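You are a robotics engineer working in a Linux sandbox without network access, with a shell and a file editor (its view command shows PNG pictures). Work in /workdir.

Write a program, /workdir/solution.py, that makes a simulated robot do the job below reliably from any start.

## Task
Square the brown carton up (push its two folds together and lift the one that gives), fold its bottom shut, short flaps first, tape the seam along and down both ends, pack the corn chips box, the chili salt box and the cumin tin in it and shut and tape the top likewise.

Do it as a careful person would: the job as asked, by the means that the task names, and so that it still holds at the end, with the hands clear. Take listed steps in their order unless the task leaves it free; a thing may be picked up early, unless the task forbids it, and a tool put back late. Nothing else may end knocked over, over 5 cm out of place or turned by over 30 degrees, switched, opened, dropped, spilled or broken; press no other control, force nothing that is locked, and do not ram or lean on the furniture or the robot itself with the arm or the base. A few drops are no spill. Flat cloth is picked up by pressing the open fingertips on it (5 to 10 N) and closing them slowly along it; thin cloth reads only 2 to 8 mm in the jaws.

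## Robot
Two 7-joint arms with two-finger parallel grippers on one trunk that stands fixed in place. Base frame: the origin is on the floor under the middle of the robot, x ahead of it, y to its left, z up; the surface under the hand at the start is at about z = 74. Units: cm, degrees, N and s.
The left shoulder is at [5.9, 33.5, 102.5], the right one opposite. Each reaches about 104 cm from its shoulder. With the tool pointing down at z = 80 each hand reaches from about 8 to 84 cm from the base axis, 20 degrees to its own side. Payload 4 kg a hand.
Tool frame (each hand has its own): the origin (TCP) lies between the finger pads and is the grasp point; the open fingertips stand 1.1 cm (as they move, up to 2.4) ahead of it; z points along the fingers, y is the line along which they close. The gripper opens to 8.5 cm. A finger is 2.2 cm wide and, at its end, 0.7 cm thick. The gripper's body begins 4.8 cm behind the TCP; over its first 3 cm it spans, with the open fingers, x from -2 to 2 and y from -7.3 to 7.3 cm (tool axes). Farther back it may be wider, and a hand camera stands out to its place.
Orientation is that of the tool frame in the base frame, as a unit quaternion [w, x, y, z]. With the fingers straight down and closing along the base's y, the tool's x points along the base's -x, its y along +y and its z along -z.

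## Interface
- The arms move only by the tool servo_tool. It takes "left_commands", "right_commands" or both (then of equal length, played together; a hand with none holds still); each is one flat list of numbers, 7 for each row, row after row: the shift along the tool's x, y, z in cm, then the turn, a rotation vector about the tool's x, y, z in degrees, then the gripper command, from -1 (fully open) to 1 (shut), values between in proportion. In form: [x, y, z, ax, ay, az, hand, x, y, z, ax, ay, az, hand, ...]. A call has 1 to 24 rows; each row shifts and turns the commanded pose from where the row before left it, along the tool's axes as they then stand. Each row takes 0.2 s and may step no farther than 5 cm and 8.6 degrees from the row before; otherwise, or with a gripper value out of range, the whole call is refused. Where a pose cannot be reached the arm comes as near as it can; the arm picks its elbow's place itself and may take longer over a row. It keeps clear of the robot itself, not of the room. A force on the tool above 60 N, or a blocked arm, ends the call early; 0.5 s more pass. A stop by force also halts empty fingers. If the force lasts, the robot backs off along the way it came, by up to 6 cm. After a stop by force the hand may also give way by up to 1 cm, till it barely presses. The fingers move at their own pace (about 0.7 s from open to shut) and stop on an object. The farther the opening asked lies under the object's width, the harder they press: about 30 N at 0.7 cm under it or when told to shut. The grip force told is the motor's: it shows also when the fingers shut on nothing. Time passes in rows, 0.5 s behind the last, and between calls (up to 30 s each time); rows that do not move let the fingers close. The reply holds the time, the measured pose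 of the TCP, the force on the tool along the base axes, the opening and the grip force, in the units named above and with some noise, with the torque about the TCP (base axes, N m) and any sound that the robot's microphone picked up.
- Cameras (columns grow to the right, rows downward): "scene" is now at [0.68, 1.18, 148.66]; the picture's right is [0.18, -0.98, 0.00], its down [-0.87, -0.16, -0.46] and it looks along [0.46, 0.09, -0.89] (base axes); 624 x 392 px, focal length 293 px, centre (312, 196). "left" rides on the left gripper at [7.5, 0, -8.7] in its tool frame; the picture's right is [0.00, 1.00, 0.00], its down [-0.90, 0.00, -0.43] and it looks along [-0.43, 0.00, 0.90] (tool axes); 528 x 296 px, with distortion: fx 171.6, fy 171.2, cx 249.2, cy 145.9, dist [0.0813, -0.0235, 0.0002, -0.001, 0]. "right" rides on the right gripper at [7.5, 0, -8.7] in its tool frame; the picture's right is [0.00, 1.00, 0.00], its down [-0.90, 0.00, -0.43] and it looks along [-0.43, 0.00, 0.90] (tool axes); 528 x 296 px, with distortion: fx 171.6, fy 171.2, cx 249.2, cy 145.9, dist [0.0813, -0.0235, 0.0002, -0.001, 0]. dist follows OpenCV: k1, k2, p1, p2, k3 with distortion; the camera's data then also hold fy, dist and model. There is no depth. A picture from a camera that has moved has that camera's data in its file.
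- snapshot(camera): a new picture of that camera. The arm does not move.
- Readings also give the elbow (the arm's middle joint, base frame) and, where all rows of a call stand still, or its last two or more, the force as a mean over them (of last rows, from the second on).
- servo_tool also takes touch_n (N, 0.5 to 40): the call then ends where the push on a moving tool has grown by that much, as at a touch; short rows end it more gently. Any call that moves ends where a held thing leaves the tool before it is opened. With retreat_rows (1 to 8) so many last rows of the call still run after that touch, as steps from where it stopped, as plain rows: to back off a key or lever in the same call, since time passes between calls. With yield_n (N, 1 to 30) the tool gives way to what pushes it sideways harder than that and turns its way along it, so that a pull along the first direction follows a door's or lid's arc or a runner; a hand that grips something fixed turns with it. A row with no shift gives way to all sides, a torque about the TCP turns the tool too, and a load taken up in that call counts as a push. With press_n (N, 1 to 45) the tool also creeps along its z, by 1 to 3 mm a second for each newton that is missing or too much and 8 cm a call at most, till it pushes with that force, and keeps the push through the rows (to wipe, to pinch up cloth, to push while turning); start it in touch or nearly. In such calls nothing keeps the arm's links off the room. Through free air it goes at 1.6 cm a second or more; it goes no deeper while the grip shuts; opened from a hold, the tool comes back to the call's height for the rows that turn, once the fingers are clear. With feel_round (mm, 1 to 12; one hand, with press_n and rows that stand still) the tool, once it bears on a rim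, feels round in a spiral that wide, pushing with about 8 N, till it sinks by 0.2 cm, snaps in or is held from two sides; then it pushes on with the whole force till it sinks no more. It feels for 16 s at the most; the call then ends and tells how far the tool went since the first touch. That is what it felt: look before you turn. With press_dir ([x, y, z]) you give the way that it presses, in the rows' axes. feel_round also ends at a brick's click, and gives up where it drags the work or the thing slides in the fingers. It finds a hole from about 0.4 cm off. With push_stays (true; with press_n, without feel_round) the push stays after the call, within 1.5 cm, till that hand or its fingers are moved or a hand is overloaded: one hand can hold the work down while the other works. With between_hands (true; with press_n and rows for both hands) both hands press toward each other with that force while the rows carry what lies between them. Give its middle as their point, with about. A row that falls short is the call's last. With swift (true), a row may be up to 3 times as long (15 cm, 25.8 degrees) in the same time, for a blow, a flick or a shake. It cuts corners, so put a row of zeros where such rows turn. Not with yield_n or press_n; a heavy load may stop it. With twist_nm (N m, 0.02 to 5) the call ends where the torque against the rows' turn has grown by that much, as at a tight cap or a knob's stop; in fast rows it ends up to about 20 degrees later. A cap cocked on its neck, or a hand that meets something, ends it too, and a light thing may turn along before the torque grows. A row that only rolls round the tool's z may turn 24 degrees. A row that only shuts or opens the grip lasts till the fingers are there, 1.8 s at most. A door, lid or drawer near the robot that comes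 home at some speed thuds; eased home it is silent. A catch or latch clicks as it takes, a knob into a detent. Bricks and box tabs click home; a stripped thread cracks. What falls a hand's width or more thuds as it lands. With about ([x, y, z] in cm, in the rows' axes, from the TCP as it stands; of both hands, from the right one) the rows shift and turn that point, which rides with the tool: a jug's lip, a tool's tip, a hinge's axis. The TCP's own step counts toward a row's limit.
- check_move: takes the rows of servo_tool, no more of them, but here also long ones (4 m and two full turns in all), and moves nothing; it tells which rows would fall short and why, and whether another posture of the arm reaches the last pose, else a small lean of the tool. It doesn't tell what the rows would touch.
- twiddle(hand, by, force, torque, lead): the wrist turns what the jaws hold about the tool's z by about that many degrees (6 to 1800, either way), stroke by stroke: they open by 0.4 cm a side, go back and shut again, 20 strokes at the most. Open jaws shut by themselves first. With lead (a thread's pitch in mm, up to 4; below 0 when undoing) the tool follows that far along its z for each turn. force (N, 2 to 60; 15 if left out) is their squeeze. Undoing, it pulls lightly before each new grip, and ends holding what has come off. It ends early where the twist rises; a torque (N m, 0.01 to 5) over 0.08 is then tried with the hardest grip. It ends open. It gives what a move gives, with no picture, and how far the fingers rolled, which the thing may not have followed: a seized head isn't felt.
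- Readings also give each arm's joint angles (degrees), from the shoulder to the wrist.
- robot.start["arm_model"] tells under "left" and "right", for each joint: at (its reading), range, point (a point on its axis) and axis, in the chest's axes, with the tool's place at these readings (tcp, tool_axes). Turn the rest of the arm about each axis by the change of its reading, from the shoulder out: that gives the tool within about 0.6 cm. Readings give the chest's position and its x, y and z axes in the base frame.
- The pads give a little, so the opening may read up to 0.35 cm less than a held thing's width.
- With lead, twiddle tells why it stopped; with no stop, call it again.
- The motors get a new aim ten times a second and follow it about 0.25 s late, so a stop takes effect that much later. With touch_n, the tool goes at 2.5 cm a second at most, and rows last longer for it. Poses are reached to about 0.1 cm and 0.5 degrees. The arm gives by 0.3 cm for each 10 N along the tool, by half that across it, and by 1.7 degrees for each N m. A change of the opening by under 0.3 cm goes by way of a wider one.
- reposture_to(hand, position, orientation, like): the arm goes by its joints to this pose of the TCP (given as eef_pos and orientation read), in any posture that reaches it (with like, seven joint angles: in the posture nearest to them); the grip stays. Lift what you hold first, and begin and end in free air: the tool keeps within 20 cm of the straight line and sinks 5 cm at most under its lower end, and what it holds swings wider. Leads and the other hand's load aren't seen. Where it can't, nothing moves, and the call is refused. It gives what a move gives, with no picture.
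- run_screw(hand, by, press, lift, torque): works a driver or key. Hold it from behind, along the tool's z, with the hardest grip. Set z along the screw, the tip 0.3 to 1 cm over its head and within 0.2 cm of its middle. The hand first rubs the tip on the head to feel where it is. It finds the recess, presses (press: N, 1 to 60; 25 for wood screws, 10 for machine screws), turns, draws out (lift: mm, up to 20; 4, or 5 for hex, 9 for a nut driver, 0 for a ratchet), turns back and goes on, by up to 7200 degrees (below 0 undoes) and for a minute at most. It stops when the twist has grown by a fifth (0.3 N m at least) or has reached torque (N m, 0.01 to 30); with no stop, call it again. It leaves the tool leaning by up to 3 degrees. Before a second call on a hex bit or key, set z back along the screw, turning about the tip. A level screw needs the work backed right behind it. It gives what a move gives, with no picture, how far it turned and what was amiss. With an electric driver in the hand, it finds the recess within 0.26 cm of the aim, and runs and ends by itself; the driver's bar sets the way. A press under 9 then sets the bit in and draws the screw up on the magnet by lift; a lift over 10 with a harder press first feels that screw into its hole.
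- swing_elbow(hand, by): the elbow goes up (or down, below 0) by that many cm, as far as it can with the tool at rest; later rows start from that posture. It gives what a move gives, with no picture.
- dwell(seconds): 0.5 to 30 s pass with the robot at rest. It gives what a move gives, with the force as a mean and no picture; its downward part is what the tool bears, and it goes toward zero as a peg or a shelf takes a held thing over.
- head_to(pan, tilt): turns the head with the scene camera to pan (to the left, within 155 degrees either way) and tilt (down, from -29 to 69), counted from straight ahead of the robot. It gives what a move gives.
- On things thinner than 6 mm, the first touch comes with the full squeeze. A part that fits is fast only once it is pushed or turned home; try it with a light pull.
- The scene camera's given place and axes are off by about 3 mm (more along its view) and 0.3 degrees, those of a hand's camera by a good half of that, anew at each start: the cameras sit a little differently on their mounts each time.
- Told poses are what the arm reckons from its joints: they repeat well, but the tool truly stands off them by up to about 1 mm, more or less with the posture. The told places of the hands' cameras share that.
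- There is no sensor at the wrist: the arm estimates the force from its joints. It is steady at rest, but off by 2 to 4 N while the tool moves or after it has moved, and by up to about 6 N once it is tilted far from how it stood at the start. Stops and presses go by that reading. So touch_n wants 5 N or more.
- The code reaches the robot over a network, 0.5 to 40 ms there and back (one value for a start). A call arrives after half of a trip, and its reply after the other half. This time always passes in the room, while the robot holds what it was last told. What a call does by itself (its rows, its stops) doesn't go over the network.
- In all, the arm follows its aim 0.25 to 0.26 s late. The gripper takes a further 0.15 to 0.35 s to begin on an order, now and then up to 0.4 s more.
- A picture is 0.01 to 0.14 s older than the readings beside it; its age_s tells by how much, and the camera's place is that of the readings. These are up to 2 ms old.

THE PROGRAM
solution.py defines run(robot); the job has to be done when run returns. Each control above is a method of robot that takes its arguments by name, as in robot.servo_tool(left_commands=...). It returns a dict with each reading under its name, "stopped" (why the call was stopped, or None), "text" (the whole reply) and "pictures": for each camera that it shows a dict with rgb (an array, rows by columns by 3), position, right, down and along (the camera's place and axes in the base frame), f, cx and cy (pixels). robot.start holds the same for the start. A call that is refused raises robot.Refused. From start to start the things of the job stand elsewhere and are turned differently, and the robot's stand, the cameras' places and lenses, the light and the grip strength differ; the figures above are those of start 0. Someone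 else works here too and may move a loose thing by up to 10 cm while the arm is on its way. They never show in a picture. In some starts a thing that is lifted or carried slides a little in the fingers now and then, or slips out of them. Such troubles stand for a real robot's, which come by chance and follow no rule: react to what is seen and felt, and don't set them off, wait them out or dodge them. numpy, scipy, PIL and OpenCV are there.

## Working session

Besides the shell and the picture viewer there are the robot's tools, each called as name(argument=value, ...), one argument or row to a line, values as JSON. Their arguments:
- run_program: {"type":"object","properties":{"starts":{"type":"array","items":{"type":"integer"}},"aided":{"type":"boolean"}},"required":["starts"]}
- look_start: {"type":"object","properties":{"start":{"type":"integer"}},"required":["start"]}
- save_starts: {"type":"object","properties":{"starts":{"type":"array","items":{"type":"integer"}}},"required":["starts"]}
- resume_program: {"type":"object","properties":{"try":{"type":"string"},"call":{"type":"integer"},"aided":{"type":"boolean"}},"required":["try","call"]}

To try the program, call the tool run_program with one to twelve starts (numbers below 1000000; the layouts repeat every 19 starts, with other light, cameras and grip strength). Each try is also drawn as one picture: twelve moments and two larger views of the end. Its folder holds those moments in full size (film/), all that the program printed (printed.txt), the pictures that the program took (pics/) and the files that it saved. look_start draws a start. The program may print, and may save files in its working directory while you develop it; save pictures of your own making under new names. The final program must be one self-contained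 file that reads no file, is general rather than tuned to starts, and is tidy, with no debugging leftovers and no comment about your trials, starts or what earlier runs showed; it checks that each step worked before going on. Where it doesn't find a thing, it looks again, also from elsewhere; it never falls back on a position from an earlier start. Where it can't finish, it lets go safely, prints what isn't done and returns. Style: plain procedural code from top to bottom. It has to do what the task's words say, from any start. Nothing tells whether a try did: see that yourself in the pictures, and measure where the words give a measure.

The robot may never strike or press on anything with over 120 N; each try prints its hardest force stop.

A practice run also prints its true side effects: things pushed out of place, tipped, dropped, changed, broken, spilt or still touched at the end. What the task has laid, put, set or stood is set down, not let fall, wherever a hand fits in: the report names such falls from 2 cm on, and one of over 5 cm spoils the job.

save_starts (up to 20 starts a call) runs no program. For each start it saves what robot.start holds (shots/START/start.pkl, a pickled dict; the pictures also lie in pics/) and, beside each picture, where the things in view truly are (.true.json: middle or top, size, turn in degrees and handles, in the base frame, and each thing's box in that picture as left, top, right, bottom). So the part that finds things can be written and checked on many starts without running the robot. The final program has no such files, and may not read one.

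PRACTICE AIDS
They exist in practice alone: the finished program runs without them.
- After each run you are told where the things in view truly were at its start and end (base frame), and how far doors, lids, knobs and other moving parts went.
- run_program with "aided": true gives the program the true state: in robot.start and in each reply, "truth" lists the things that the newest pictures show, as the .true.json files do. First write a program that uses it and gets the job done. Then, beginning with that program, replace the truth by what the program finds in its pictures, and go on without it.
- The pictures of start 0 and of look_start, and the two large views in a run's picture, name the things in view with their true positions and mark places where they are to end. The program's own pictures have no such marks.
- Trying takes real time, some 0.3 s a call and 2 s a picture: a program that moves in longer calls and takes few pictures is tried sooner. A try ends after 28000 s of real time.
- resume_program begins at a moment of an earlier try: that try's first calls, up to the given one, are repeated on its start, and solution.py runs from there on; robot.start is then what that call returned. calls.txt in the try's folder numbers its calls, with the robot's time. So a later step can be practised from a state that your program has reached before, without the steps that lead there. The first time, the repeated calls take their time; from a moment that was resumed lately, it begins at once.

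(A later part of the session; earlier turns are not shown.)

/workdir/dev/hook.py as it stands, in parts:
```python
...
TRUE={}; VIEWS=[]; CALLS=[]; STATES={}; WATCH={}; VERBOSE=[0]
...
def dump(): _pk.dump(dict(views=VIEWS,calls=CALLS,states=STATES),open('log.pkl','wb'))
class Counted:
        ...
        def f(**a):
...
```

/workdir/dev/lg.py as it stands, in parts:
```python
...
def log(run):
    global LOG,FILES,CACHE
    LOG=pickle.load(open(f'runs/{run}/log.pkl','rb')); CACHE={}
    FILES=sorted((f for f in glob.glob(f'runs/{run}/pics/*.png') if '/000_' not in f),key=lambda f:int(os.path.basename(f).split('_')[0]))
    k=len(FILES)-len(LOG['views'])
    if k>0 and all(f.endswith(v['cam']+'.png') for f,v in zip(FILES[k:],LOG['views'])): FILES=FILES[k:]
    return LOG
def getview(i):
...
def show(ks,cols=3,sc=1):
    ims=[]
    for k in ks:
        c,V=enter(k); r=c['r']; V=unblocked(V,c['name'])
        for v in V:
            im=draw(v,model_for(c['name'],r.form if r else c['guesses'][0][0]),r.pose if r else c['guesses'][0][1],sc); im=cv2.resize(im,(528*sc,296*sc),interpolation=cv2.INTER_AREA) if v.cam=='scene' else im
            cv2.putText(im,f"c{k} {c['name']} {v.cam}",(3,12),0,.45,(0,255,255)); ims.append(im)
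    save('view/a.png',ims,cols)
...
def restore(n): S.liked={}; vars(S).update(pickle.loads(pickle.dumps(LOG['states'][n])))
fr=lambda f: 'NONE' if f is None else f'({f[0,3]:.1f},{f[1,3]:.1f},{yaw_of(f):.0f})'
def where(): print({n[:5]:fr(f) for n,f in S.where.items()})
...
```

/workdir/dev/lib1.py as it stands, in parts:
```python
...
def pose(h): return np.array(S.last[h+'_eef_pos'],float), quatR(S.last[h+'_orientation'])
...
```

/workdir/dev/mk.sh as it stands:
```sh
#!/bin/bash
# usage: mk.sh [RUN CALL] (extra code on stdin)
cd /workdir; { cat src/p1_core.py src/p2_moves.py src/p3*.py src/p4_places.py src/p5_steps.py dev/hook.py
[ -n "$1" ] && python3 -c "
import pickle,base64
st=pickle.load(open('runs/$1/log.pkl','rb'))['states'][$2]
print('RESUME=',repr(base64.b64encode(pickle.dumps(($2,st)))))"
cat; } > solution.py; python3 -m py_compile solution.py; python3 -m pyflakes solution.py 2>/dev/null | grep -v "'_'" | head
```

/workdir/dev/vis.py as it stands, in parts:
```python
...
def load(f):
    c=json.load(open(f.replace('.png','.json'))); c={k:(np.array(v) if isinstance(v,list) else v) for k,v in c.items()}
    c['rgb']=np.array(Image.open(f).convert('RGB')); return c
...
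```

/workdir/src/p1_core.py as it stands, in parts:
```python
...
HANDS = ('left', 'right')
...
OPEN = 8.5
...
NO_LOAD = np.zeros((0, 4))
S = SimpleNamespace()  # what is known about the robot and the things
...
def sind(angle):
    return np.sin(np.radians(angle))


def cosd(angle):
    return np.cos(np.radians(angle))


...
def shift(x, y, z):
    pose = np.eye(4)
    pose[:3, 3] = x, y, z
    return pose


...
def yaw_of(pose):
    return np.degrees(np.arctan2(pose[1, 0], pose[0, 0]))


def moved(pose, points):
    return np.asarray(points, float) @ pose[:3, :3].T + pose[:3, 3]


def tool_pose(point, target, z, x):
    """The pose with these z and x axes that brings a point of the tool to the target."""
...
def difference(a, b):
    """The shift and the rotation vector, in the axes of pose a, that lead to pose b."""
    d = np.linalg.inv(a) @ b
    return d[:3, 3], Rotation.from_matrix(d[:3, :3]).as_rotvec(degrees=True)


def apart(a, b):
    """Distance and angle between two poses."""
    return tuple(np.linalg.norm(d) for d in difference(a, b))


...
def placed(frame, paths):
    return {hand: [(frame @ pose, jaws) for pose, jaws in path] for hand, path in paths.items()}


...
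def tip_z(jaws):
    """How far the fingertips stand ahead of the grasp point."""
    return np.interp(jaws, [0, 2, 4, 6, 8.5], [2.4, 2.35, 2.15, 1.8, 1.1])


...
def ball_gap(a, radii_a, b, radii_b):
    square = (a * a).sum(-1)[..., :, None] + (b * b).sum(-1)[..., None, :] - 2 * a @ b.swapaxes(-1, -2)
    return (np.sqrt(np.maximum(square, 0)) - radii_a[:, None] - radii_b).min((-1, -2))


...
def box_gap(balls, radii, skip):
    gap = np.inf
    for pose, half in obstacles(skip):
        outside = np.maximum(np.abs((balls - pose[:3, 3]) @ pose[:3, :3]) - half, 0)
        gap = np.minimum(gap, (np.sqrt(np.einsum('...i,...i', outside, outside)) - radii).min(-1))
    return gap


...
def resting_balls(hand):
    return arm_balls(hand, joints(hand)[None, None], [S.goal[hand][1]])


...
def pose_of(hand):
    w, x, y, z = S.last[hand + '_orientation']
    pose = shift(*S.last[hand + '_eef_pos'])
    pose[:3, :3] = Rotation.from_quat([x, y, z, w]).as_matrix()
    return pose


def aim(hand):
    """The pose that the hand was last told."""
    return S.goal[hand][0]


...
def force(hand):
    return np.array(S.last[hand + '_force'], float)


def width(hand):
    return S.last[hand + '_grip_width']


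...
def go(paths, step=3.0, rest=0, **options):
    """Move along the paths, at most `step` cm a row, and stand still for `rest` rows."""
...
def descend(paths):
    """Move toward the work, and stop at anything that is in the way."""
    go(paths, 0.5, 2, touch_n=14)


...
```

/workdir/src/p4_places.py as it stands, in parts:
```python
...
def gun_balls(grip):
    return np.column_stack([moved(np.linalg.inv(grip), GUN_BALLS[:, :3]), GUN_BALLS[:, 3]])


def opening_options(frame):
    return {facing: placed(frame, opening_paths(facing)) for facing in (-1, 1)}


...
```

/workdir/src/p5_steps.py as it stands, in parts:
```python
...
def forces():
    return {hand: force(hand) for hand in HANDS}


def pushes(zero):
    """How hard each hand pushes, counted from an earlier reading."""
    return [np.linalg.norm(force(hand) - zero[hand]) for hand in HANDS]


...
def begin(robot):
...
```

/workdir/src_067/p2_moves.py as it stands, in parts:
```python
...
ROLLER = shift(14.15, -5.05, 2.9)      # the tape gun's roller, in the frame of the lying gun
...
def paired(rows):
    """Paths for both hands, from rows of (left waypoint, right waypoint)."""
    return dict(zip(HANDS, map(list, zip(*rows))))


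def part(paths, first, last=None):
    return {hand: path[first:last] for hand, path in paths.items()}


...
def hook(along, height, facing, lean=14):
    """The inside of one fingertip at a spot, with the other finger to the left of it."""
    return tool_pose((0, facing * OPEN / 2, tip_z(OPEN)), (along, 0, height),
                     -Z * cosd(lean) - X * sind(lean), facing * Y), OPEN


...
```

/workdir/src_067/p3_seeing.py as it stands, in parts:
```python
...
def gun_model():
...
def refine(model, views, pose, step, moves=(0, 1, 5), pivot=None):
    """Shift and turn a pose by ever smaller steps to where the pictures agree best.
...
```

run_program(
  starts=[54,55,56,57],
  aided=true,
)

```text
start 54: the program ran to its end; ended at 1631 s after 867 calls; force stops 0; side effects: none; picture: runs/071_start54/film.png
truly, at the start (base frame, cm): brown carton middle [40.0, -12.5, 74.2], turned -90.0 degrees; corn chips box middle [31.4, 16.6, 76.0], turned 164.0 degrees; brown carton inside top [35.5, -12.5, 81.8], turned -90.0 degrees; chili salt box middle [39.3, 4.4, 75.8], turned 108.0 degrees; cumin tin middle [52.2, 2.1, 75.9], turned -85.0 degrees; brown carton back top flap middle [48.9, -27.5, 75.1], turned to 0.0 degrees (shut 90.0, open 0.0); red tape gun middle [47.4, -48.1, 76.9], turned 10.0 degrees; brown carton back wall middle [40.0, -27.5, 75.1], turned to 178.0 degrees (shut 90.0, open 0.0); carton leaflet middle [74.9, -17.0, 87.3], turned -90.0 degrees; brown carton front top flap middle [48.9, -12.5, 74.2], turned to 0.0 degrees (shut 90.0, open 0.0); brown carton left top flap middle [48.5, -9.0, 74.8], turned to 0.0 degrees (shut 90.0, open 0.0); brown carton back bottom flap middle [31.1, -27.5, 75.1], turned to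 0.0 degrees (shut 90.0, open 0.0); brown carton left wall middle [40.0, -9.0, 74.8], turned to 2.0 degrees (shut 90.0, open 0.0); brown carton left bottom flap middle [31.5, -9.0, 74.8], turned to 0.0 degrees (shut 90.0, open 0.0); brown carton front bottom flap middle [31.1, -12.5, 74.2], turned to 0.0 degrees (shut 90.0, open 0.0)
truly, at the end (base frame, cm): brown carton middle [45.9, -20.1, 79.2], turned -129.0 degrees; red tape gun middle [47.7, -47.9, 76.9], turned 15.0 degrees; brown carton right top flap middle [35.3, -21.0, 83.8], turned to 92.4 degrees (shut 90.0, open 0.0); brown carton right wall middle [32.9, -24.0, 79.2], turned to 90.1 degrees (shut 90.0, open 0.0); brown carton front top flap middle [42.9, -17.7, 84.3], turned to 90.4 degrees (shut 90.0, open 0.0); brown carton back top flap middle [36.9, -12.8, 84.3], turned to 90.5 degrees (shut 90.0, open 0.0)
truly, parts that move: brown carton back top flap turns from 90 (shut) to 0 (open) degrees: 0 at the start, -99.9 to 90.5 on the way, 90.5 at the end; brown carton back wall turns from 90 (shut) to 0 (open) degrees: 178 at the start, 47.5 to 178 on the way, 89.9 at the end; brown carton front top flap turns from 90 (shut) to 0 (open) degrees: 0 at the start, -96.7 to 90.4 on the way, 90.4 at the end; brown carton left top flap turns from 90 (shut) to 0 (open) degrees: 0 at the start, -3.5 to 152.2 on the way, 92.6 at the end; brown carton back bottom flap turns from 90 (shut) to 0 (open) degrees: 0 at the start, 0 to 90.6 on the way, 90 at the end; brown carton left wall turns from 90 (shut) to 0 (open) degrees: 2 at the start, 2 to 132.5 on the way, 90.1 at the end; brown carton left bottom flap turns from 90 (shut) to 0 (open) degrees: 0 at the start, 0 to 156 on the way, 91.4 at the end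; brown carton front bottom flap turns from 90 (shut) to 0 (open) degrees: 0 at the start, 0 to 90.6 on the way, 90 at the end
ftt#0    see carton c2 #11 flat q0.24 s419 err [0. 0.] -0
stcu#11 ttbu#70 <42,-18,-96> ftsbf#115 <42,-15,-130> [96] [92] ftlbf#168 [56] [56] ttb#206 [stuck -11.2 nudge 0.0] tttu#317    FAIL #320 check_loads < reposture < travel < take_up < lay_gun < put_gun_aside < turn_up
turn the top up: the tape gun has slipped from the right hand
<42,-21,-102> stf#408 <38,-18,-120> [-56] [-56] ptccb#466    see carton c39 #485 NONE 
   STOP #489 servo_tool stopped in row 6 (left hand): the force on the tool changed by as much as was asked; the commanded pose now li
   FAIL #490 go < descend < set_down < move_good < pack
pack the corn chips box: stopped in row 6 (left hand): the force on the tool changed by as much as was asked; the commanded pose now lies on the row's line, as far along as the tool got
   see carton c42 #502 NONE 
ptcsb#534    STOP #544 servo_tool stopped in row 9 (right hand): the held thing left the tool; the commanded pose is now the measured one
   FAIL #545 check_loads < play < go < pick_up < move_good < pack
pack the chili salt box: the chili salt box has slipped from the right hand
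ptct#590 ftstf#621 <40,-15,-130> [92] [92] ftltf#681 [56] [48] ttt#718 [stuck -10.2 nudge 0.0] pttgb#835 cth#855 t 1631 142
The carton is packed and taped shut.

start 55: the program ran to its end; ended at 1493 s after 792 calls; force stops 0; side effects: none; picture: runs/071_start55/film.png
truly, at the start (base frame, cm): brown carton middle [35.5, -10.8, 74.2], turned -85.0 degrees; corn chips box middle [32.0, 12.5, 76.0], turned -97.0 degrees; brown carton inside top [31.1, -11.2, 81.8], turned -85.0 degrees; chili salt box middle [44.0, 12.9, 75.8], turned -136.0 degrees; cumin tin middle [53.3, 7.6, 75.9], turned 12.0 degrees; brown carton back top flap middle [45.6, -25.0, 75.1], turned to 0.0 degrees (shut 90.0, open 0.0); brown carton back wall middle [36.7, -25.7, 75.1], turned to 178.0 degrees (shut 90.0, open 0.0); brown carton front top flap middle [44.4, -10.1, 74.2], turned to 0.0 degrees (shut 90.0, open 0.0); brown carton back bottom flap middle [27.9, -26.5, 75.1], turned to 0.0 degrees (shut 90.0, open 0.0); brown carton left top flap middle [43.7, -6.6, 74.8], turned to 0.0 degrees (shut 90.0, open 0.0); brown carton left wall middle [35.3, -7.3, 74.8], turned to 2.0 degrees (shut 90.0, open 0.0); red tape gun middle [56.9, -50.1, 76.9], turned -4.0 degrees; carton leaflet middle [77.5, -18.3, 87.3], turned -83.0 degrees; brown carton front bottom flap middle [26.7, -11.5, 74.2], turned to 0.0 degrees (shut 90.0, open 0.0); brown carton left bottom flap middle [26.8, -8.0, 74.8], turned to 0.0 degrees (shut 90.0, open 0.0)
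truly, at the end (base frame, cm): brown carton middle [45.8, -19.8, 79.2], turned -127.0 degrees; brown carton right top flap middle [35.3, -20.9, 83.8], turned to 92.2 degrees (shut 90.0, open 0.0); brown carton right wall middle [33.0, -23.9, 79.2], turned to 91.2 degrees (shut 90.0, open 0.0); red tape gun middle [57.1, -50.0, 76.9], turned -3.0 degrees; brown carton front top flap middle [42.7, -17.5, 84.3], turned to 90.4 degrees (shut 90.0, open 0.0); brown carton back top flap middle [36.8, -12.6, 84.3], turned to 90.5 degrees (shut 90.0, open 0.0)
truly, parts that move: brown carton back top flap turns from 90 (shut) to 0 (open) degrees: 0 at the start, -98.2 to 90.5 on the way, 90.5 at the end; brown carton back wall turns from 90 (shut) to 0 (open) degrees: 178 at the start, 46.8 to 178 on the way, 88.8 at the end; brown carton front top flap turns from 90 (shut) to 0 (open) degrees: 0 at the start, -98.2 to 90.4 on the way, 90.4 at the end; brown carton back bottom flap turns from 90 (shut) to 0 (open) degrees: 0 at the start, 0 to 90.5 on the way, 90 at the end; brown carton left top flap turns from 90 (shut) to 0 (open) degrees: 0 at the start, 0 to 152.1 on the way, 93.9 at the end; brown carton left wall turns from 90 (shut) to 0 (open) degrees: 2 at the start, 2 to 133.2 on the way, 91.2 at the end; brown carton front bottom flap turns from 90 (shut) to 0 (open) degrees: 0 at the start, 0 to 90.5 on the way, 90 at the end; brown carton left bottom flap turns from 90 (shut) to 0 (open) degrees: 0 at the start, 0 to 153.4 on the way, 89.9 at the end
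ftt#0 stcu#10 ttbu#73 ftsbf#103 <40,-15,-130> [96] [96] ftlbf#158 [56] [56] ttb#194 [stuck -11.8 nudge 0.0] tttu#303    FAIL #307 check_loads < reposture < travel < take_up < lay_gun < put_gun_aside < turn_up
turn the top up: the tape gun has slipped from the right hand
<42,-18,-96> stf#395 <38,-15,-130>    see carton c34 #435 top q0.24 s495 err [-0.1 -0. ] -0
[-56] [-60] ptccb#450    ! corn chips box moved [-6.  -0.4  0. ] #459
   STOP #459 servo_tool stopped in row 20 (left hand): the force on the tool changed by as much as was asked; the commanded pose now l
   FAIL #460 go < descend < pick_up < move_good < pack
pack the corn chips box: stopped in row 20 (left hand): the force on the tool changed by as much as was asked; the commanded pose now lies on the row's line, as far along as the tool got
ptcsb#504 ptct#539 ftstf#569 <40,-15,-130> [92] [92] ftltf#616 [52] [52] ttt#651 [stuck -11.2 nudge 0.0] pttgb#763 cth#782 t 1493 120
The carton is packed and taped shut.

start 56: the program ran to its end; ended at 212 s after 88 calls; force stops 0; side effects: none; picture: runs/071_start56/film.png
truly, at the start (base frame, cm): brown carton middle [55.3, -21.6, 74.2], turned -62.0 degrees; corn chips box middle [37.1, 2.2, 76.0], turned -87.0 degrees; brown carton inside top [51.3, -23.7, 81.8], turned -62.0 degrees; chili salt box middle [52.8, 0.3, 75.8], turned 67.0 degrees; cumin tin middle [62.6, 1.4, 75.9], turned 160.0 degrees; brown carton left bottom flap middle [46.1, -22.5, 74.8], turned to 0.0 degrees (shut 90.0, open 0.0); brown carton front bottom flap middle [47.4, -25.8, 74.2], turned to 0.0 degrees (shut 90.0, open 0.0); brown carton back bottom flap middle [54.3, -39.0, 75.1], turned to 0.0 degrees (shut 90.0, open 0.0); brown carton left wall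 middle [53.7, -18.5, 74.8], turned to 2.0 degrees (shut 90.0, open 0.0); brown carton back wall middle [62.2, -34.9, 75.1], turned to 178.0 degrees (shut 90.0, open 0.0); brown carton left top flap middle [61.2, -14.6, 74.8], turned to 0.0 degrees (shut 90.0, open 0.0); brown carton front top flap middle [63.2, -17.5, 74.2], turned to 0.0 degrees (shut 90.0, open 0.0); brown carton back top flap middle [70.1, -30.8, 75.1], turned to 0.0 degrees (shut 90.0, open 0.0); red tape gun middle [57.0, -56.4, 76.9], turned 12.0 degrees
truly, at the end (base frame, cm): corn chips box middle [37.1, 2.2, 76.0], turned -87.0 degrees; brown carton inside top [51.5, -33.9, 84.5], turned -52.0 degrees; chili salt box middle [52.8, 0.3, 75.8], turned 67.0 degrees; cumin tin middle [62.6, 1.4, 75.9], turned 160.0 degrees; brown carton back bottom flap middle [57.2, -49.4, 80.2], turned to 0.2 degrees (shut 90.0, open 0.0); brown carton front bottom flap middle [48.1, -37.8, 77.3], turned to 0.4 degrees (shut 90.0, open 0.0); brown carton left bottom flap middle [46.3, -34.7, 77.4], turned to -0.2 degrees (shut 90.0, open 0.0); red tape gun middle [57.0, -56.4, 76.9], turned 12.0 degrees; brown carton back wall middle [64.3, -44.0, 79.5], turned to 178.0 degrees (shut 90.0, open 0.0); brown carton left wall middle [53.1, -29.6, 76.7], turned to 2.0 degrees (shut 90.0, open 0.0)
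truly, parts that move: brown carton left bottom flap turns from 90 (shut) to 0 (open) degrees: 0 at the start, -1.6 to 0.2 on the way, -0.2 at the end; brown carton front bottom flap turns from 90 (shut) to 0 (open) degrees: 0 at the start, 0 to 0.4 on the way, 0.4 at the end; brown carton back bottom flap turns from 90 (shut) to 0 (open) degrees: 0 at the start, 0 to 0.2 on the way, 0.2 at the end; brown carton left wall turns from 90 (shut) to 0 (open) degrees: 2 at the start, 2 to 2.1 on the way, 2 at the end; brown carton back wall turns from 90 (shut) to 0 (open) degrees: 178 at the start, 177.9 to 178 on the way, 178 at the end; brown carton left top flap turns from 90 (shut) to 0 (open) degrees: 0 at the start, -0.6 to 0 on the way, -0.6 at the end; brown carton front top flap turns from 90 (shut) to 0 (open) degrees: 0 at the start, 0 to 1 on the way, 1 at the end; brown carton back top flap turns from 90 (shut) to 0 (open) degrees: 0 at the start, 0 to 0.6 on the way, 0.6 at the end
ftt#0 stcu#10    STOP #32 servo_tool stopped in row 19 (left hand): the arm was blocked (hand on something outside); the commanded pose is now the 
   FAIL #33 go < square_up
square the carton up: stopped in row 19 (left hand): the arm was blocked (hand on something outside); the commanded pose is now the measured one
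   THUD #35
   see carton c9 #48 flat q0.25 s461 err [1.2 0.7] 3
   see chili salt box c11 #48  q0.29 s611 err [-0.  -0.2] 4
<gun>    see tape gun c13 #55 NONE 
   FAIL #55 locate < approach < take_gun < move_gun < make_room < square_up
square the carton up: the tape gun is not to be seen at its place
   see tape gun c15 #64  q0.22 s654 err [-0.1  0.3] -0
   see carton c16 #64 flat q0.24 s524 
   see chili salt box c18 #64  q0.44 s422 err [0.5 0.7] 0
<gun>    see tape gun c20 #70 NONE 
   FAIL #70 locate < approach < take_gun < move_gun < make_room < square_up
square the carton up: the tape gun is not to be seen at its place
   see tape gun c22 #79  q0.23 s435 err [0.  0.3] 1
   see carton c23 #79 flat q0.25 s423 
   see chili salt box c25 #79  q0.45 s422 err [0.5 0.7] 0
<gun>    see tape gun c27 #85 NONE 
   FAIL #85 locate < approach < take_gun < move_gun < make_room < square_up
square the carton up: the tape gun is not to be seen at its place
lth#85 pttgb#86 cth#86 t 212 60
Not done: square the carton up; turn the bottom up; fold the short bottom flaps; fold the long bottom flaps; tape the bottom; turn the top up; spread the flaps; pack the corn chips box; pack the chili salt box; pack the cumin tin; fold the short top flaps; fold the long top flaps; tape the top

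start 57: the program ran to its end; ended at 1383 s after 757 calls; force stops 0; side effects: none; picture: runs/071_start57/film.png
truly, at the start (base frame, cm): brown carton middle [39.3, -9.0, 74.2], turned -102.0 degrees; corn chips box middle [27.6, 12.2, 76.0], turned -76.0 degrees; brown carton inside top [35.0, -8.1, 81.8], turned -102.0 degrees; chili salt box middle [40.7, 17.2, 75.8], turned 5.0 degrees; cumin tin middle [50.2, 10.6, 75.9], turned -141.0 degrees; brown carton back top flap middle [44.9, -25.5, 75.1], turned to 0.0 degrees (shut 90.0, open 0.0); brown carton back wall middle [36.2, -23.7, 75.1], turned to 178.0 degrees (shut 90.0, open 0.0); brown carton front top flap middle [48.0, -10.9, 74.2], turned to 0.0 degrees (shut 90.0, open 0.0); brown carton left top flap middle [48.4, -7.4, 74.8], turned to 0.0 degrees (shut 90.0, open 0.0); brown carton back bottom flap middle [27.5, -21.8, 75.1], turned to 0.0 degrees (shut 90.0, open 0.0); brown carton left wall middle [40.1, -5.6, 74.8], turned to 2.0 degrees (shut 90.0, open 0.0); red tape gun middle [47.4, -52.3, 76.9], turned 25.0 degrees; carton leaflet middle [75.8, -6.7, 87.3], turned -99.0 degrees; brown carton front bottom flap middle [30.7, -7.2, 74.2], turned to 0.0 degrees (shut 90.0, open 0.0); brown carton left bottom flap middle [31.8, -3.8, 74.8], turned to 0.0 degrees (shut 90.0, open 0.0)
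truly, at the end (base frame, cm): brown carton middle [45.9, -20.0, 79.2], turned -130.0 degrees; red tape gun middle [47.8, -52.5, 76.9], turned 23.0 degrees; brown carton right top flap middle [35.2, -20.8, 83.7], turned to 92.5 degrees (shut 90.0, open 0.0); brown carton right wall middle [32.8, -23.7, 79.2], turned to 89.7 degrees (shut 90.0, open 0.0); brown carton front top flap middle [43.0, -17.6, 84.3], turned to 90.4 degrees (shut 90.0, open 0.0); brown carton back top flap middle [37.0, -12.7, 84.3], turned to 90.5 degrees (shut 90.0, open 0.0)
truly, parts that move: brown carton back top flap turns from 90 (shut) to 0 (open) degrees: 0 at the start, -98.1 to 90.5 on the way, 90.5 at the end; brown carton back wall turns from 90 (shut) to 0 (open) degrees: 178 at the start, 47.2 to 178 on the way, 90.3 at the end; brown carton front top flap turns from 90 (shut) to 0 (open) degrees: 0 at the start, -97.4 to 90.5 on the way, 90.4 at the end; brown carton left top flap turns from 90 (shut) to 0 (open) degrees: 0 at the start, 0 to 151.6 on the way, 92.3 at the end; brown carton back bottom flap turns from 90 (shut) to 0 (open) degrees: 0 at the start, 0 to 90.5 on the way, 90 at the end; brown carton left wall turns from 90 (shut) to 0 (open) degrees: 2 at the start, 2 to 132.8 on the way, 89.7 at the end; brown carton front bottom flap turns from 90 (shut) to 0 (open) degrees: 0 at the start, 0 to 90.5 on the way, 90 at the end; brown carton left bottom flap turns from 90 (shut) to 0 (open) degrees: 0 at the start, 0 to 151.2 on the way, 89.7 at the end
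ftt#0 stcu#13 ttbu#43 ftsbf#72 <40,-15,-130> [96] [92] ftlbf#124 [56] [56] ttb#160 [stuck -10.2 nudge 0.0] tttu#270 <42,-18,-96> stf#367 <38,-15,-130> [-56] [-56] ptccb#423 ptcsb#463 ptct#498 ftstf#528 <40,-15,-130> [88] [92] ftltf#575 [52] [52] ttt#612 [stuck -10.5 nudge 0.0] pttgb#725 cth#746 t 1383 95
The carton is packed and taped shut.
```

View /workdir/runs/071_start56/film.png

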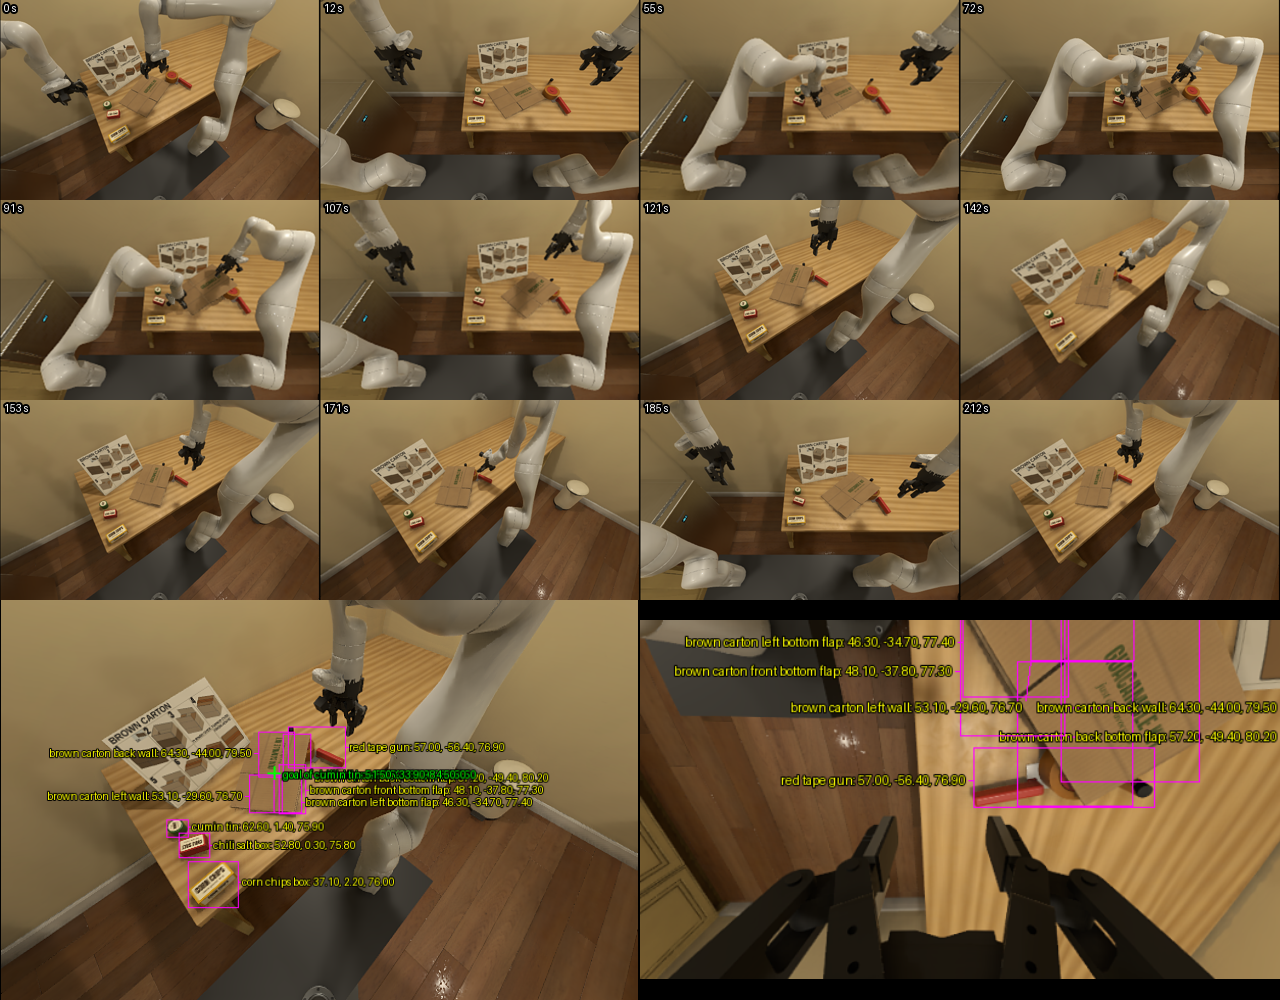

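```bash
cd /workdir && python3 - <<'E'
import sys; sys.argv=['x']
exec(open('dev/lg.py').read())
for r,n in (('071_start54',-320),('071_start55',-307),('066_start50',-744),('062_start3',-683),('067_start48',-302)):
    log(r); restore(n); p=pose_of('right'); g=p@np.linalg.inv(ROLLER@S.grip)
    nxt=[c for c in LOG['calls'] if c['name']=='tape gun' and c['n']>-n and c['r']][0]
    print(r,'t',S.last['time'],'tcp',p[:3,3],'gun mid',g[:3,3],'gun z axis',g[:3,2],'x axis',g[:3,0],'-> landed',fr(nxt['r'].pose),'carton',fr(S.where['carton']))
    print(S.last['text'][:0])
E
sed -n 310,321p runs/071_start54/calls.txt | tr '\n' ';'; echo; sed -n 298,308p runs/071_start55/calls.txt | tr '\n' ';'; echo;  sed -n 736,745p runs/066_start50/calls.txt | tr '\n' ';'
```

```text
071_start54 t 605.4 tcp [ 43.19 -69.52  85.9 ] gun mid [ 46.96 -65.49  81.96] gun z axis [ 0.2  -0.15  0.97] x axis [ 0.93  0.34 -0.15] -> landed (47.6,-63.4,32) carton (42.1,-15.3,-130)

071_start55 t 597.1 tcp [ 49.8  -76.95  86.19] gun mid [ 54.29 -73.78  82.84] gun z axis [-0.03 -0.01  1.  ] x axis [0.96 0.28 0.03] -> landed (51.2,-75.5,13) carton (39.2,-15.1,-132)

066_start50 t 1368.3 tcp [ 46.6  -50.73  86.25] gun mid [ 51.22 -48.14  83.01] gun z axis [0.04 0.01 1.  ] x axis [ 0.99  0.16 -0.05] -> landed (51.6,-51.6,6) carton (39.8,-15.2,-129)

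062_start3 t 1299.5 tcp [ 66.49 -49.1  104.09] gun mid [ 69.86 -44.38 102.17] gun z axis [ 0.14 -0.46  0.88] x axis [0.93 0.35 0.04] -> landed (66.9,-52.6,31) carton (40.0,-15.3,-128)

067_start48 t 647.9 tcp [ 71.07  -7.33 113.15] gun mid [ 73.72  -4.06 107.49] gun z axis [ 0.02 -0.99  0.12] x axis [ 0.17 -0.12 -0.98] -> landed (98.5,-0.1,-168) carton (48.1,-8.2,-144)

310 589.7 s servo_tool;311 591.2 s servo_tool;312 593.5 s servo_tool;313 595.0 s servo_tool;314 597.8 s servo_tool;315 597.8 s snapshot;316 598.0 s snapshot;317 598.1 s snapshot;318 601.4 s reposture_to;319 603.4 s reposture_to;320 605.4 s reposture_to;321 611.7 s servo_tool;
298 584.0 s servo_tool;299 585.5 s servo_tool;300 588.2 s servo_tool;301 588.3 s snapshot;302 588.5 s snapshot;303 588.7 s snapshot;304 591.6 s reposture_to;305 593.7 s reposture_to;306 595.8 s reposture_to;307 597.1 s reposture_to;308 603.2 s servo_tool;
736 1360.5 s servo_tool;737 1360.5 s snapshot;738 1360.7 s snapshot;739 1360.9 s snapshot;740 1363.3 s reposture_to;741 1365.8 s reposture_to;742 1368.3 s reposture_to;743 1369.0 s servo_tool;744 1370.5 s dwell;745 1374.0 s servo_tool;
```

```bash
cd /workdir && cat > dev/gripafter.py <<'E'
import sys; runs=sys.argv[1:]; sys.argv=['x']
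exec(open('dev/lg.py').read())
ims=[]
for r in runs:
    log(r)
    for n,st in LOG['states'].items():
        if n>0 and st.get('what') in('turn the top up','put the tape gun back') and st['held']['right']:
            restore(n); ids=[i for i,v in enumerate(LOG['views']) if v['cam']=='right' and v['n']<=n]
            S.load['right']=NO_LOAD; LOG['views'][ids[-1]]['load']=dict(S.load); view=getview(ids[-1])
            gun=pose_of('right')@np.linalg.inv(ROLLER@S.grip)
            found=max((refine(gun_model(),[view],gun,step,(0,2,4,5),(-4.85,-1.8,3.2)) for step in (0.8,1.6,3.2)),key=lambda f:f.certainty)
            g0=np.linalg.inv(gun)@pose_of('right'); g1=np.linalg.inv(found.pose)@pose_of('right')
            sl=lambda g:np.degrees(np.arctan2(g[0,2],-g[2,2]))
            print(r,n,f'q{found.quality:.2f} tcp in gun before',g0[:3,3],f'{sl(g0):.0f} after',g1[:3,3],f'{sl(g1):.0f}','w',width('right'),S.last['right_gripper_force'])
E
python3 dev/gripafter.py 071_start54 071_start55 071_start57 066_start50 066_start46 066_start47 066_start49 067_start51 067_start52 067_start53
```

```text
071_start54 317 q0.63 tcp in gun before [-5.43 -1.79  3.63] 47 after [-5.22 -1.8   3.09] 48 w 2.2 30.0
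071_start54 835 q0.59 tcp in gun before [-4.94 -1.8   2.99] 44 after [-4.98 -1.8   2.79] 45 w 2.2 30.2
071_start55 303 q0.71 tcp in gun before [-5.08 -1.8   3.52] 42 after [-5.19 -1.8   3.43] 43 w 2.21 35.9
071_start55 763 q0.70 tcp in gun before [-4.8 -1.8  2.7] 44 after [-5.11 -1.8   3.2 ] 43 w 2.21 35.8
071_start57 270 q0.73 tcp in gun before [-5.07 -1.73  3.01] 47 after [-5.17 -1.73  3.11] 47 w 2.21 34.6
071_start57 725 q0.72 tcp in gun before [-5.23 -1.74  3.43] 46 after [-5.01 -1.73  2.9 ] 47 w 2.21 35.0
066_start50 288 q0.70 tcp in gun before [-4.9 -1.8  3.4] 41 after [-4.98 -1.8   3.41] 41 w 2.21 31.4
066_start50 741 q0.69 tcp in gun before [-5.13 -1.8   3.  ] 47 after [-5.3 -1.8  3.1] 47 w 2.21 31.7
066_start46 287 q0.69 tcp in gun before [-4.95 -1.8   3.38] 41 after [-4.87 -1.79  3.06] 43 w 2.21 43.5
066_start46 847 q0.70 tcp in gun before [-4.99 -1.8   3.39] 41 after [-5.01 -1.77  3.28] 42 w 2.25 44.6
066_start47 392 q0.63 tcp in gun before [-5.32 -1.8   3.43] 47 after [-5.06 -1.8   2.91] 47 w 2.21 23.9
066_start47 864 q0.63 tcp in gun before [-5.31 -1.8   3.34] 48 after [-5.59 -1.8   3.76] 45 w 2.21 23.9
066_start49 348 q0.72 tcp in gun before [-5.42 -1.79  3.79] 46 after [-5.45 -1.79  3.79] 45 w 2.19 36.6
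066_start49 813 q0.72 tcp in gun before [-5.25 -1.79  3.69] 44 after [-5.2  -1.8   3.59] 44 w 2.19 37.1
067_start51 293 q0.71 tcp in gun before [-4.97 -1.8   2.9 ] 49 after [-4.98 -1.81  2.9 ] 47 w 2.21 22.8
067_start51 758 q0.71 tcp in gun before [-4.95 -1.8   3.09] 48 after [-5.11 -1.8   3.39] 46 w 2.21 22.6
067_start52 290 q0.59 tcp in gun before [-4.76 -1.8   2.85] 42 after [-4.79 -1.8   2.66] 44 w 2.2 37.2
067_start52 776 q0.62 tcp in gun before [-4.7  -1.8   2.86] 41 after [-4.99 -1.8   3.16] 41 w 2.2 37.0
067_start53 365 q0.70 tcp in gun before [-5.34 -1.8   3.44] 47 after [-5.13 -1.8   3.01] 47 w 2.2 20.9
067_start53 823 q0.69 tcp in gun before [-4.99 -1.8   3.  ] 48 after [-4.99 -1.8   2.9 ] 47 w 2.2 20.6
```

```bash
cd /workdir && python3 - <<'E'
import sys; sys.argv=['x']
exec(open('dev/lg.py').read())
for r,n in (('062_start3',-683),('067_start48',-302)):
    log(r); restore(n); p=pose_of('right'); where()
    b=gun_balls(S.grip); P=moved(p,b[:,:3]); print(r,'balls',np.c_[P,b[:,3]].round(1).tolist())
    if 'leaflet' in S.where: print(' in leaflet frame',moved(np.linalg.inv(S.where['leaflet']),P).round(1).tolist())
    print(' gap to other arm',ball_gap(P,b[:,3],*resting_balls('left')).min(), 'own',[ (x,ball_gap(P,b[:,3],resting_balls('right')[0][0,0,:10],resting_balls('right')[1][:10])) for x in 'r'], S.last['right_force'], S.last['right_joint angles'])
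    print(' boxes',box_gap(P,b[:,3],[]))
log('071_start56'); restore(-33); where(); print(S.last['text']); print(S.goal)
E
sed -n 10,36p runs/071_start56/calls.txt | tr '\n' ';'
```

```text
{'leafl': '(87.5,-11.7,-87)', 'carto': '(40.0,-15.3,-128)'}
062_start3 balls [[73.3, -43.8, 105.3, 5.6], [84.2, -45.2, 102.8, 1.5], [81.3, -46.1, 104.5, 2.0], [80.9, -44.7, 101.8, 2.0], [62.6, -50.4, 103.5, 2.0], [57.9, -52.1, 103.3, 2.0]]
 in leaflet frame [[31.3, -15.9, 31.3], [33.3, -5.1, 28.8], [34.0, -8.1, 30.5], [32.6, -8.4, 27.8], [37.3, -27.0, 29.5], [38.8, -31.7, 29.3]]
 gap to other arm 29.96433679221076 own [('r', np.float64(18.355980458980103))] [0.2, 0.5, 0.6] [-51.4, 42.9, -28.0, 70.0, -34.3, 65.4, 55.2]
 boxes 11.658462115110607
{'leafl': '(78.8,23.8,-34)', 'carto': '(48.1,-8.2,-144)', 'corn ': '(52.6,18.5,18)', 'cumin': '(41.5,5.3,0)', 'chili': '(66.0,6.0,90)'}
067_start48 balls [[75.2, -7.3, 104.5, 5.6], [71.1, -8.7, 94.1, 1.5], [71.6, -9.8, 97.4, 2.0], [71.5, -6.8, 97.1, 2.0], [70.4, -6.0, 116.2, 2.0], [69.6, -5.4, 121.1, 2.0]]
 in leaflet frame [[14.4, -27.9, 30.5], [11.7, -31.3, 20.1], [12.7, -31.9, 23.4], [11.0, -29.5, 23.1], [9.6, -29.4, 42.2], [8.6, -29.4, 47.1]]
 gap to other arm 21.6873625291618 own [('r', np.float64(18.634403963900084))] [-1.0, 0.3, 0.8] [-6.0, 60.7, -86.8, 26.6, -138.9, -91.0, 64.8]
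 boxes 7.570020770646723
{'leafl': '(86.1,-19.7,-74)', 'tape ': '(56.8,-56.3,11)', 'carto': '(55.0,-21.7,-62)', 'corn ': '(36.8,2.6,93)', 'chili': '(52.3,0.7,-113)', 'cumin': '(62.4,1.8,0)'}
time: 91.1
left_eef_pos: [51.52, -15.67, 75.35]
left_orientation: [0.135, 0.502, 0.851, -0.079]
left_force: [-3.6, 4.8, 4.5]
left_mean force: [-3.69, 4.76, 4.56]
left_torque: [-0.16, -0.41, 0.01]
left_grip_width: 8.51
left_gripper_force: 0.2
left_joint angles: [47.7, 55.3, 6.1, 78.4, -19.9, 30.5, -148.2]
left_elbow: [29.69, 7.82, 126.4]
right_eef_pos: [66.07, -43.37, 90.43]
right_orientation: [-0.018, -0.232, 0.968, 0.094]
right_force: [0.8, -0.6, -0.8]
right_mean force: [0.69, -0.58, -0.62]
right_torque: [-0.26, 0.08, 0.14]
right_grip_width: 8.51
right_gripper_force: 0.6
right_joint angles: [-12.9, 53.3, 3.6, 49.2, -11.4, 84.8, -136.0]
right_elbow: [38.8, -41.11, 127.6]
chest position: [-0.02, 0.0, 102.49]
chest axes: [[1.0, 0.0, 0.0001], [0.0, 1.0, 0.0], [-0.0001, 0.0, 1.0]]
head pan, tilt: [0.0, 55.0]
stops so far: 1
{'left': (array([[ -0.46,   0.87,   0.15,  51.51],
       [  0.83,   0.49,  -0.27, -15.67],
       [ -0.3 ,   0.  ,  -0.95,  75.35],
       [  0.  ,   0.  ,   0.  ,   1.  ]]), 8.5), 'right': (array([[ -0.89,  -0.45,  -0.08,  66.08],
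       [ -0.45,   0.87,   0.17, -43.35],
       [ -0.01,   0.19,  -0.98,  90.47],
       [  0.  ,   0.  ,   0.  ,   1.  ]]), 8.5)}
10 11.6 s snapshot;11 40.9 s reposture_to;12 43.4 s reposture_to;13 45.8 s reposture_to;14 48.1 s reposture_to;15 50.5 s reposture_to;16 52.9 s reposture_to;17 55.3 s reposture_to;18 57.6 s reposture_to;19 60.0 s reposture_to;20 62.3 s reposture_to;21 64.7 s reposture_to;22 67.0 s reposture_to;23 69.4 s reposture_to;24 71.7 s reposture_to;25 71.7 s snapshot;26 72.0 s snapshot;27 72.1 s snapshot;28 76.7 s servo_tool;29 78.4 s servo_tool;30 82.1 s servo_tool;31 85.5 s servo_tool;32 89.6 s servo_tool;33 91.1 s dwell;34 96.4 s servo_tool;35 101.7 s servo_tool;36 105.0 s reposture_to;
```

```bash
cd /workdir && python3 - <<'E'
import sys; sys.argv=['x']
exec(open('dev/lg.py').read())
log('071_start56')
for k,c in enumerate(LOG['calls'][:9]):
    if c['name']=='carton': print(k,c['n'],fr(c['r'].pose),c['r'].pose[:2,3],yaw_of(c['r'].pose),fr(c['true']),c['r'].quality)
import pickle
k=[k for k,c in enumerate(LOG['calls']) if c['name']=='carton' and c['n']<30][-1]
c=LOG['calls'][k]; st=c['state']; st['where']['carton']=c['r'].pose; st['what']='square the carton up'; LOG['states'][27]=st
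pickle.dump(LOG,open('runs/071_start56/log.pkl','wb'))
show([k],sc=1)
E
cat > dev/open_exp.py <<'E'
def tell(tag,C,paths=None):
    o=S.robot.snapshot(camera='scene'); S.robot.snapshot(camera='left'); T=TRUE; inv=np.linalg.inv(C)
    g=lambda n: T.get(n,{})
    tips=[moved(inv@pose_of(h),(0,0,1.1))[[0,2]] for h in HANDS]; aims=[moved(inv@aim(h),(0,0,1.1))[[0,2]] for h in HANDS]
    print(tag,'F',*(force(h)@C[:3,:3] for h in HANDS),'off',*(np.round(t-a,2).tolist() for t,a in zip(tips,aims)),
      'front',moved(inv,g('brown carton').get('centre',[0,0,0])),'back',moved(inv,g('brown carton back wall').get('centre',[0,0,0])),{k:v for k,v in g('brown carton left wall').items() if 'ang' in k or 'turn' in k or 'open' in k})
def run(robot):
    begin(robot); C=S.where['carton']
    opts=opening_options(C); key=min(opts,key=lambda k:apart(opts[k]['right'][0][0],pose_of('right'))[1]); paths=opts[key]; print('facing',key)
    descend(part(paths,0,2)); tell('down',C)
    try:
        for i,step in zip(range(2,13),[.4,.2,.2,.5,.5,.5,.5,.8,.8,.8,.8]):
            go(part(paths,i,i+1),step); tell(i,C)
    except Failed as t: print(t); tell('f',C)
E
dev/mk.sh 071_start56 27 < dev/open_exp.py
```

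```text
2 10 (55.1,-21.5,-63) [ 55.07 -21.53] -62.88681862327353 (55.3,-21.6,-62) 0.5631961626531895
6 27 (55.0,-21.7,-62) [ 55.04 -21.68] -62.11946443336618 (55.3,-21.6,-62) 0.4239376281486658
```

resume_program(
  try="071_start56",
  call=27,
  aided=true,
)

```text
start 56: the program ran to its end; ended at 92 s after 36 calls; force stops 0; side effects: carton right is still touched; carton back is still touched; carton left is still touched; picture: runs/072_start56/film.png
truly, at the start (base frame, cm): brown carton middle [55.3, -21.6, 74.2], turned -62.0 degrees; corn chips box middle [37.1, 2.2, 76.0], turned -87.0 degrees; brown carton inside top [51.3, -23.7, 81.8], turned -62.0 degrees; chili salt box middle [52.8, 0.3, 75.8], turned 67.0 degrees; cumin tin middle [62.6, 1.4, 75.9], turned 160.0 degrees; brown carton left bottom flap middle [46.1, -22.5, 74.8], turned to 0.0 degrees (shut 90.0, open 0.0); brown carton front bottom flap middle [47.4, -25.8, 74.2], turned to 0.0 degrees (shut 90.0, open 0.0); brown carton back bottom flap middle [54.3, -39.0, 75.1], turned to 0.0 degrees (shut 90.0, open 0.0); brown carton left wall middle [53.7, -18.5, 74.8], turned to 2.0 degrees (shut 90.0, open 0.0); brown carton back wall middle [62.2, -34.9, 75.1], turned to 178.0 degrees (shut 90.0, open 0.0); brown carton left top flap middle [61.2, -14.6, 74.8], turned to 0.0 degrees (shut 90.0, open 0.0); brown carton front top flap middle [63.2, -17.5, 74.2], turned to 0.0 degrees (shut 90.0, open 0.0); brown carton back top flap middle [70.1, -30.8, 75.1], turned to 0.0 degrees (shut 90.0, open 0.0); red tape gun middle [57.0, -56.4, 76.9], turned 12.0 degrees
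truly, at the end (base frame, cm): brown carton middle [60.0, -30.6, 74.7], turned -63.0 degrees; corn chips box middle [37.1, 2.2, 76.0], turned -87.0 degrees; chili salt box middle [52.8, 0.3, 75.8], turned 67.0 degrees; cumin tin middle [62.6, 1.4, 75.9], turned 160.0 degrees; brown carton back wall middle [62.5, -34.9, 89.2], turned to 107.8 degrees (shut 90.0, open 0.0); brown carton left wall middle [56.1, -22.8, 82.3], turned to 72.2 degrees (shut 90.0, open 0.0); brown carton right wall middle [66.3, -42.7, 81.6], turned to 72.2 degrees (shut 90.0, open 0.0); brown carton back bottom flap middle [54.6, -39.0, 89.3], turned to 0.0 degrees (shut 90.0, open 0.0); brown carton left bottom flap middle [48.6, -26.7, 82.4], turned to 0.0 degrees (shut 90.0, open 0.0); brown carton right bottom flap middle [58.8, -46.6, 81.7], turned to -0.0 degrees (shut 90.0, open 0.0); brown carton back top flap middle [70.4, -30.8, 89.0], turned to 0.0 degrees (shut 90.0, open 0.0); brown carton left top flap middle [63.7, -18.9, 82.2], turned to 0.0 degrees (shut 90.0, open 0.0); brown carton right top flap middle [73.9, -38.8, 81.4], turned to -0.0 degrees (shut 90.0, open 0.0); brown carton front bottom flap middle [52.1, -34.7, 74.8], turned to 0.1 degrees (shut 90.0, open 0.0); brown carton front top flap middle [67.9, -26.5, 74.5], turned to 0.2 degrees (shut 90.0, open 0.0); red tape gun middle [57.0, -56.4, 76.9], turned 12.0 degrees
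truly, parts that move: brown carton left bottom flap turns from 90 (shut) to 0 (open) degrees: 0 at the start, 0 to 0 on the way, 0 at the end; brown carton front bottom flap turns from 90 (shut) to 0 (open) degrees: 0 at the start, 0 to 0.1 on the way, 0.1 at the end; brown carton back bottom flap turns from 90 (shut) to 0 (open) degrees: 0 at the start, 0 to 0 on the way, 0 at the end; brown carton left wall turns from 90 (shut) to 0 (open) degrees: 2 at the start, 2 to 72.2 on the way, 72.2 at the end; brown carton back wall turns from 90 (shut) to 0 (open) degrees: 178 at the start, 107.8 to 178 on the way, 107.8 at the end; brown carton left top flap turns from 90 (shut) to 0 (open) degrees: 0 at the start, 0 to 0 on the way, 0 at the end; brown carton front top flap turns from 90 (shut) to 0 (open) degrees: 0 at the start, 0 to 0.2 on the way, 0.2 at the end; brown carton back top flap turns from 90 (shut) to 0 (open) degrees: 0 at the start, 0 to 0 on the way, 0 at the end
facing -1
down F [-0.9 -1.3  1.7] [-0.9 -1.8 -1.5] off [0.11, 0.01] [-0.1, -0.06] front [0.1 0.3 0.2] back [15.   0.2  1.1] {'shut_open': [90.0, 0.0]}
2 F [-14.4  -3.    6. ] [10.6 -0.9 -2.8] off [-0.47, -0.03] [0.77, 0.1] front [0.2 0.2 0.2] back [15.2  0.1  1.2] {'shut_open': [90.0, 0.0]}
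3 F [-13.8  -2.8   5.9] [10.5 -0.8 -3. ] off [-0.48, -0.03] [0.81, 0.13] front [0.2 0.2 0.5] back [15.1  0.1  2. ] {'shut_open': [90.0, 0.0]}
4 F [-31.5  -2.7  11.6] [27.7 -0.7  1.1] off [-1.77, -0.05] [2.32, 0.65] front [0.5 0.2 0.2] back [15.3 -0.1  3. ] {'shut_open': [90.0, 0.0]}
5 F [-31.2  -3.   11.3] [24.3  0.6  2.4] off [-1.58, -0.07] [2.05, 0.63] front [0.5 0.2 0.2] back [14.9 -0.1  4.4] {'shut_open': [90.0, 0.0]}
6 F [-21.2  -1.7   7.8] [19.1  0.1  0.8] off [-0.98, -0.07] [1.5, 0.46] front [0.5 0.2 0.2] back [14.6  0.   5.3] {'shut_open': [90.0, 0.0]}
7 F [-14.3  -1.5   4.6] [13.4 -1.6 -0.7] off [-0.49, -0.05] [1.04, 0.38] front [0.5 0.2 0.2] back [14.3  0.1  6.2] {'shut_open': [90.0, 0.0]}
8 F [-6.6 -1.1  2.1] [ 7.5 -0.6  1. ] off [-0.28, -0.05] [0.76, 0.33] front [0.3 0.3 0.2] back [13.2  0.1  8.1] {'shut_open': [90.0, 0.0]}
9 F [-6.4 -1.7  0.3] [ 5.5 -2.1  0.7] off [-0.24, -0.19] [0.38, 0.12] front [-0.1  0.1  0.2] back [11.8  0.2  9.6] {'shut_open': [90.0, 0.0]}
10 F [-10.6  -0.6   2.8] [ 4.3 -1.3  0.4] off [-0.45, -0.23] [0.39, 0.2] front [1.7 0.2 0.3] back [11.9  0.1 11.6] {'shut_open': [90.0, 0.0]}
11 F [-5.2 -1.1 -1.2] [-0.7  0.2 -2.1] off [0.02, -0.16] [0.09, 0.07] front [6.2 0.3 0.4] back [13.6  0.2 13.8] {'shut_open': [90.0, 0.0]}
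12 F [-7.4 -1.1 -1.8] [ 1.2 -1.6 -2. ] off [0.05, -0.02] [-0.01, -0.07] front [10.2  0.2  0.7] back [15.2  0.4 15.2] {'shut_open': [90.0, 0.0]}
```

```bash
cd /workdir && cat > dev/open_exp.py <<'E'
def truth(C):
    S.robot.snapshot(camera='scene'); inv=np.linalg.inv(C); g=lambda n: TRUE.get(n,{}).get('centre')
    f,b=g('brown carton'),g('brown carton back wall')
    return (moved(inv,f) if f else np.full(3,np.nan)),(moved(inv,b) if b else np.full(3,np.nan))
def pair(facing,ll,lh,rl,rh,sq,up):
    l=tool_pose((-1.1,0,tip_z(OPEN)),(sq-11,0,lh+2.2*sind(ll)),X*sind(ll)-Z*cosd(ll),-X),OPEN
    return l,hook(26-sq,rh+up,facing,rl)
def trial(C,ll,lh,rl,rh,up=1.2):
    P=lambda *rows: placed(C,paired([pair(-1,ll,lh,rl,rh,*r) for r in rows]))
    go(P((-1.5,0)),.5,1); f0,b0=truth(C); z=forces(); out=[]
    go(P((.5,0)),.4); go(P((.5,up)),.2)
    for sq in np.arange(.5,3.1,.35):
        go(P((sq,up)),.2,2); f,b=truth(C); F=pushes(z); out.append(f'{F[0]:.0f}:{f[2]:.1f}/{b[2]:.1f}')
        if f[2]<.35 and b[2]>1.6: break
    print((ll,lh,rl,rh,up),'flat',f0[[0,2]],f'{b0[2]:.1f}',*out,'tilt',*(np.round(difference(aim(h),pose_of(h))[1],1) for h in HANDS))
    go(P((.5,up),(.5,0),(-1.5,0)),.3)
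    f,b=truth(C)
    return C@shift(np.nan_to_num(f[0]-.1),0,0)
def run(robot):
    begin(robot); C=S.where['carton']; print(TRUE.keys())
    descend(part(opening_options(C)[-1],0,2))
    for r in RECIPES:
        try: C=trial(C,*r)
        except Failed as t: print(r,t); return
    print(TRUE.get('brown carton left wall'))
E
dev/mk.sh 071_start56 27 < <(cat dev/open_exp.py; echo 'RECIPES=[(4,.15,14,.5),(4,.15,14,.5),(10,.15,14,.5),(4,.15,4,.5),(10,.15,4,.5),(10,.05,-4,.5),(4,.15,14,.5)]')
```

```text
(no output)
```

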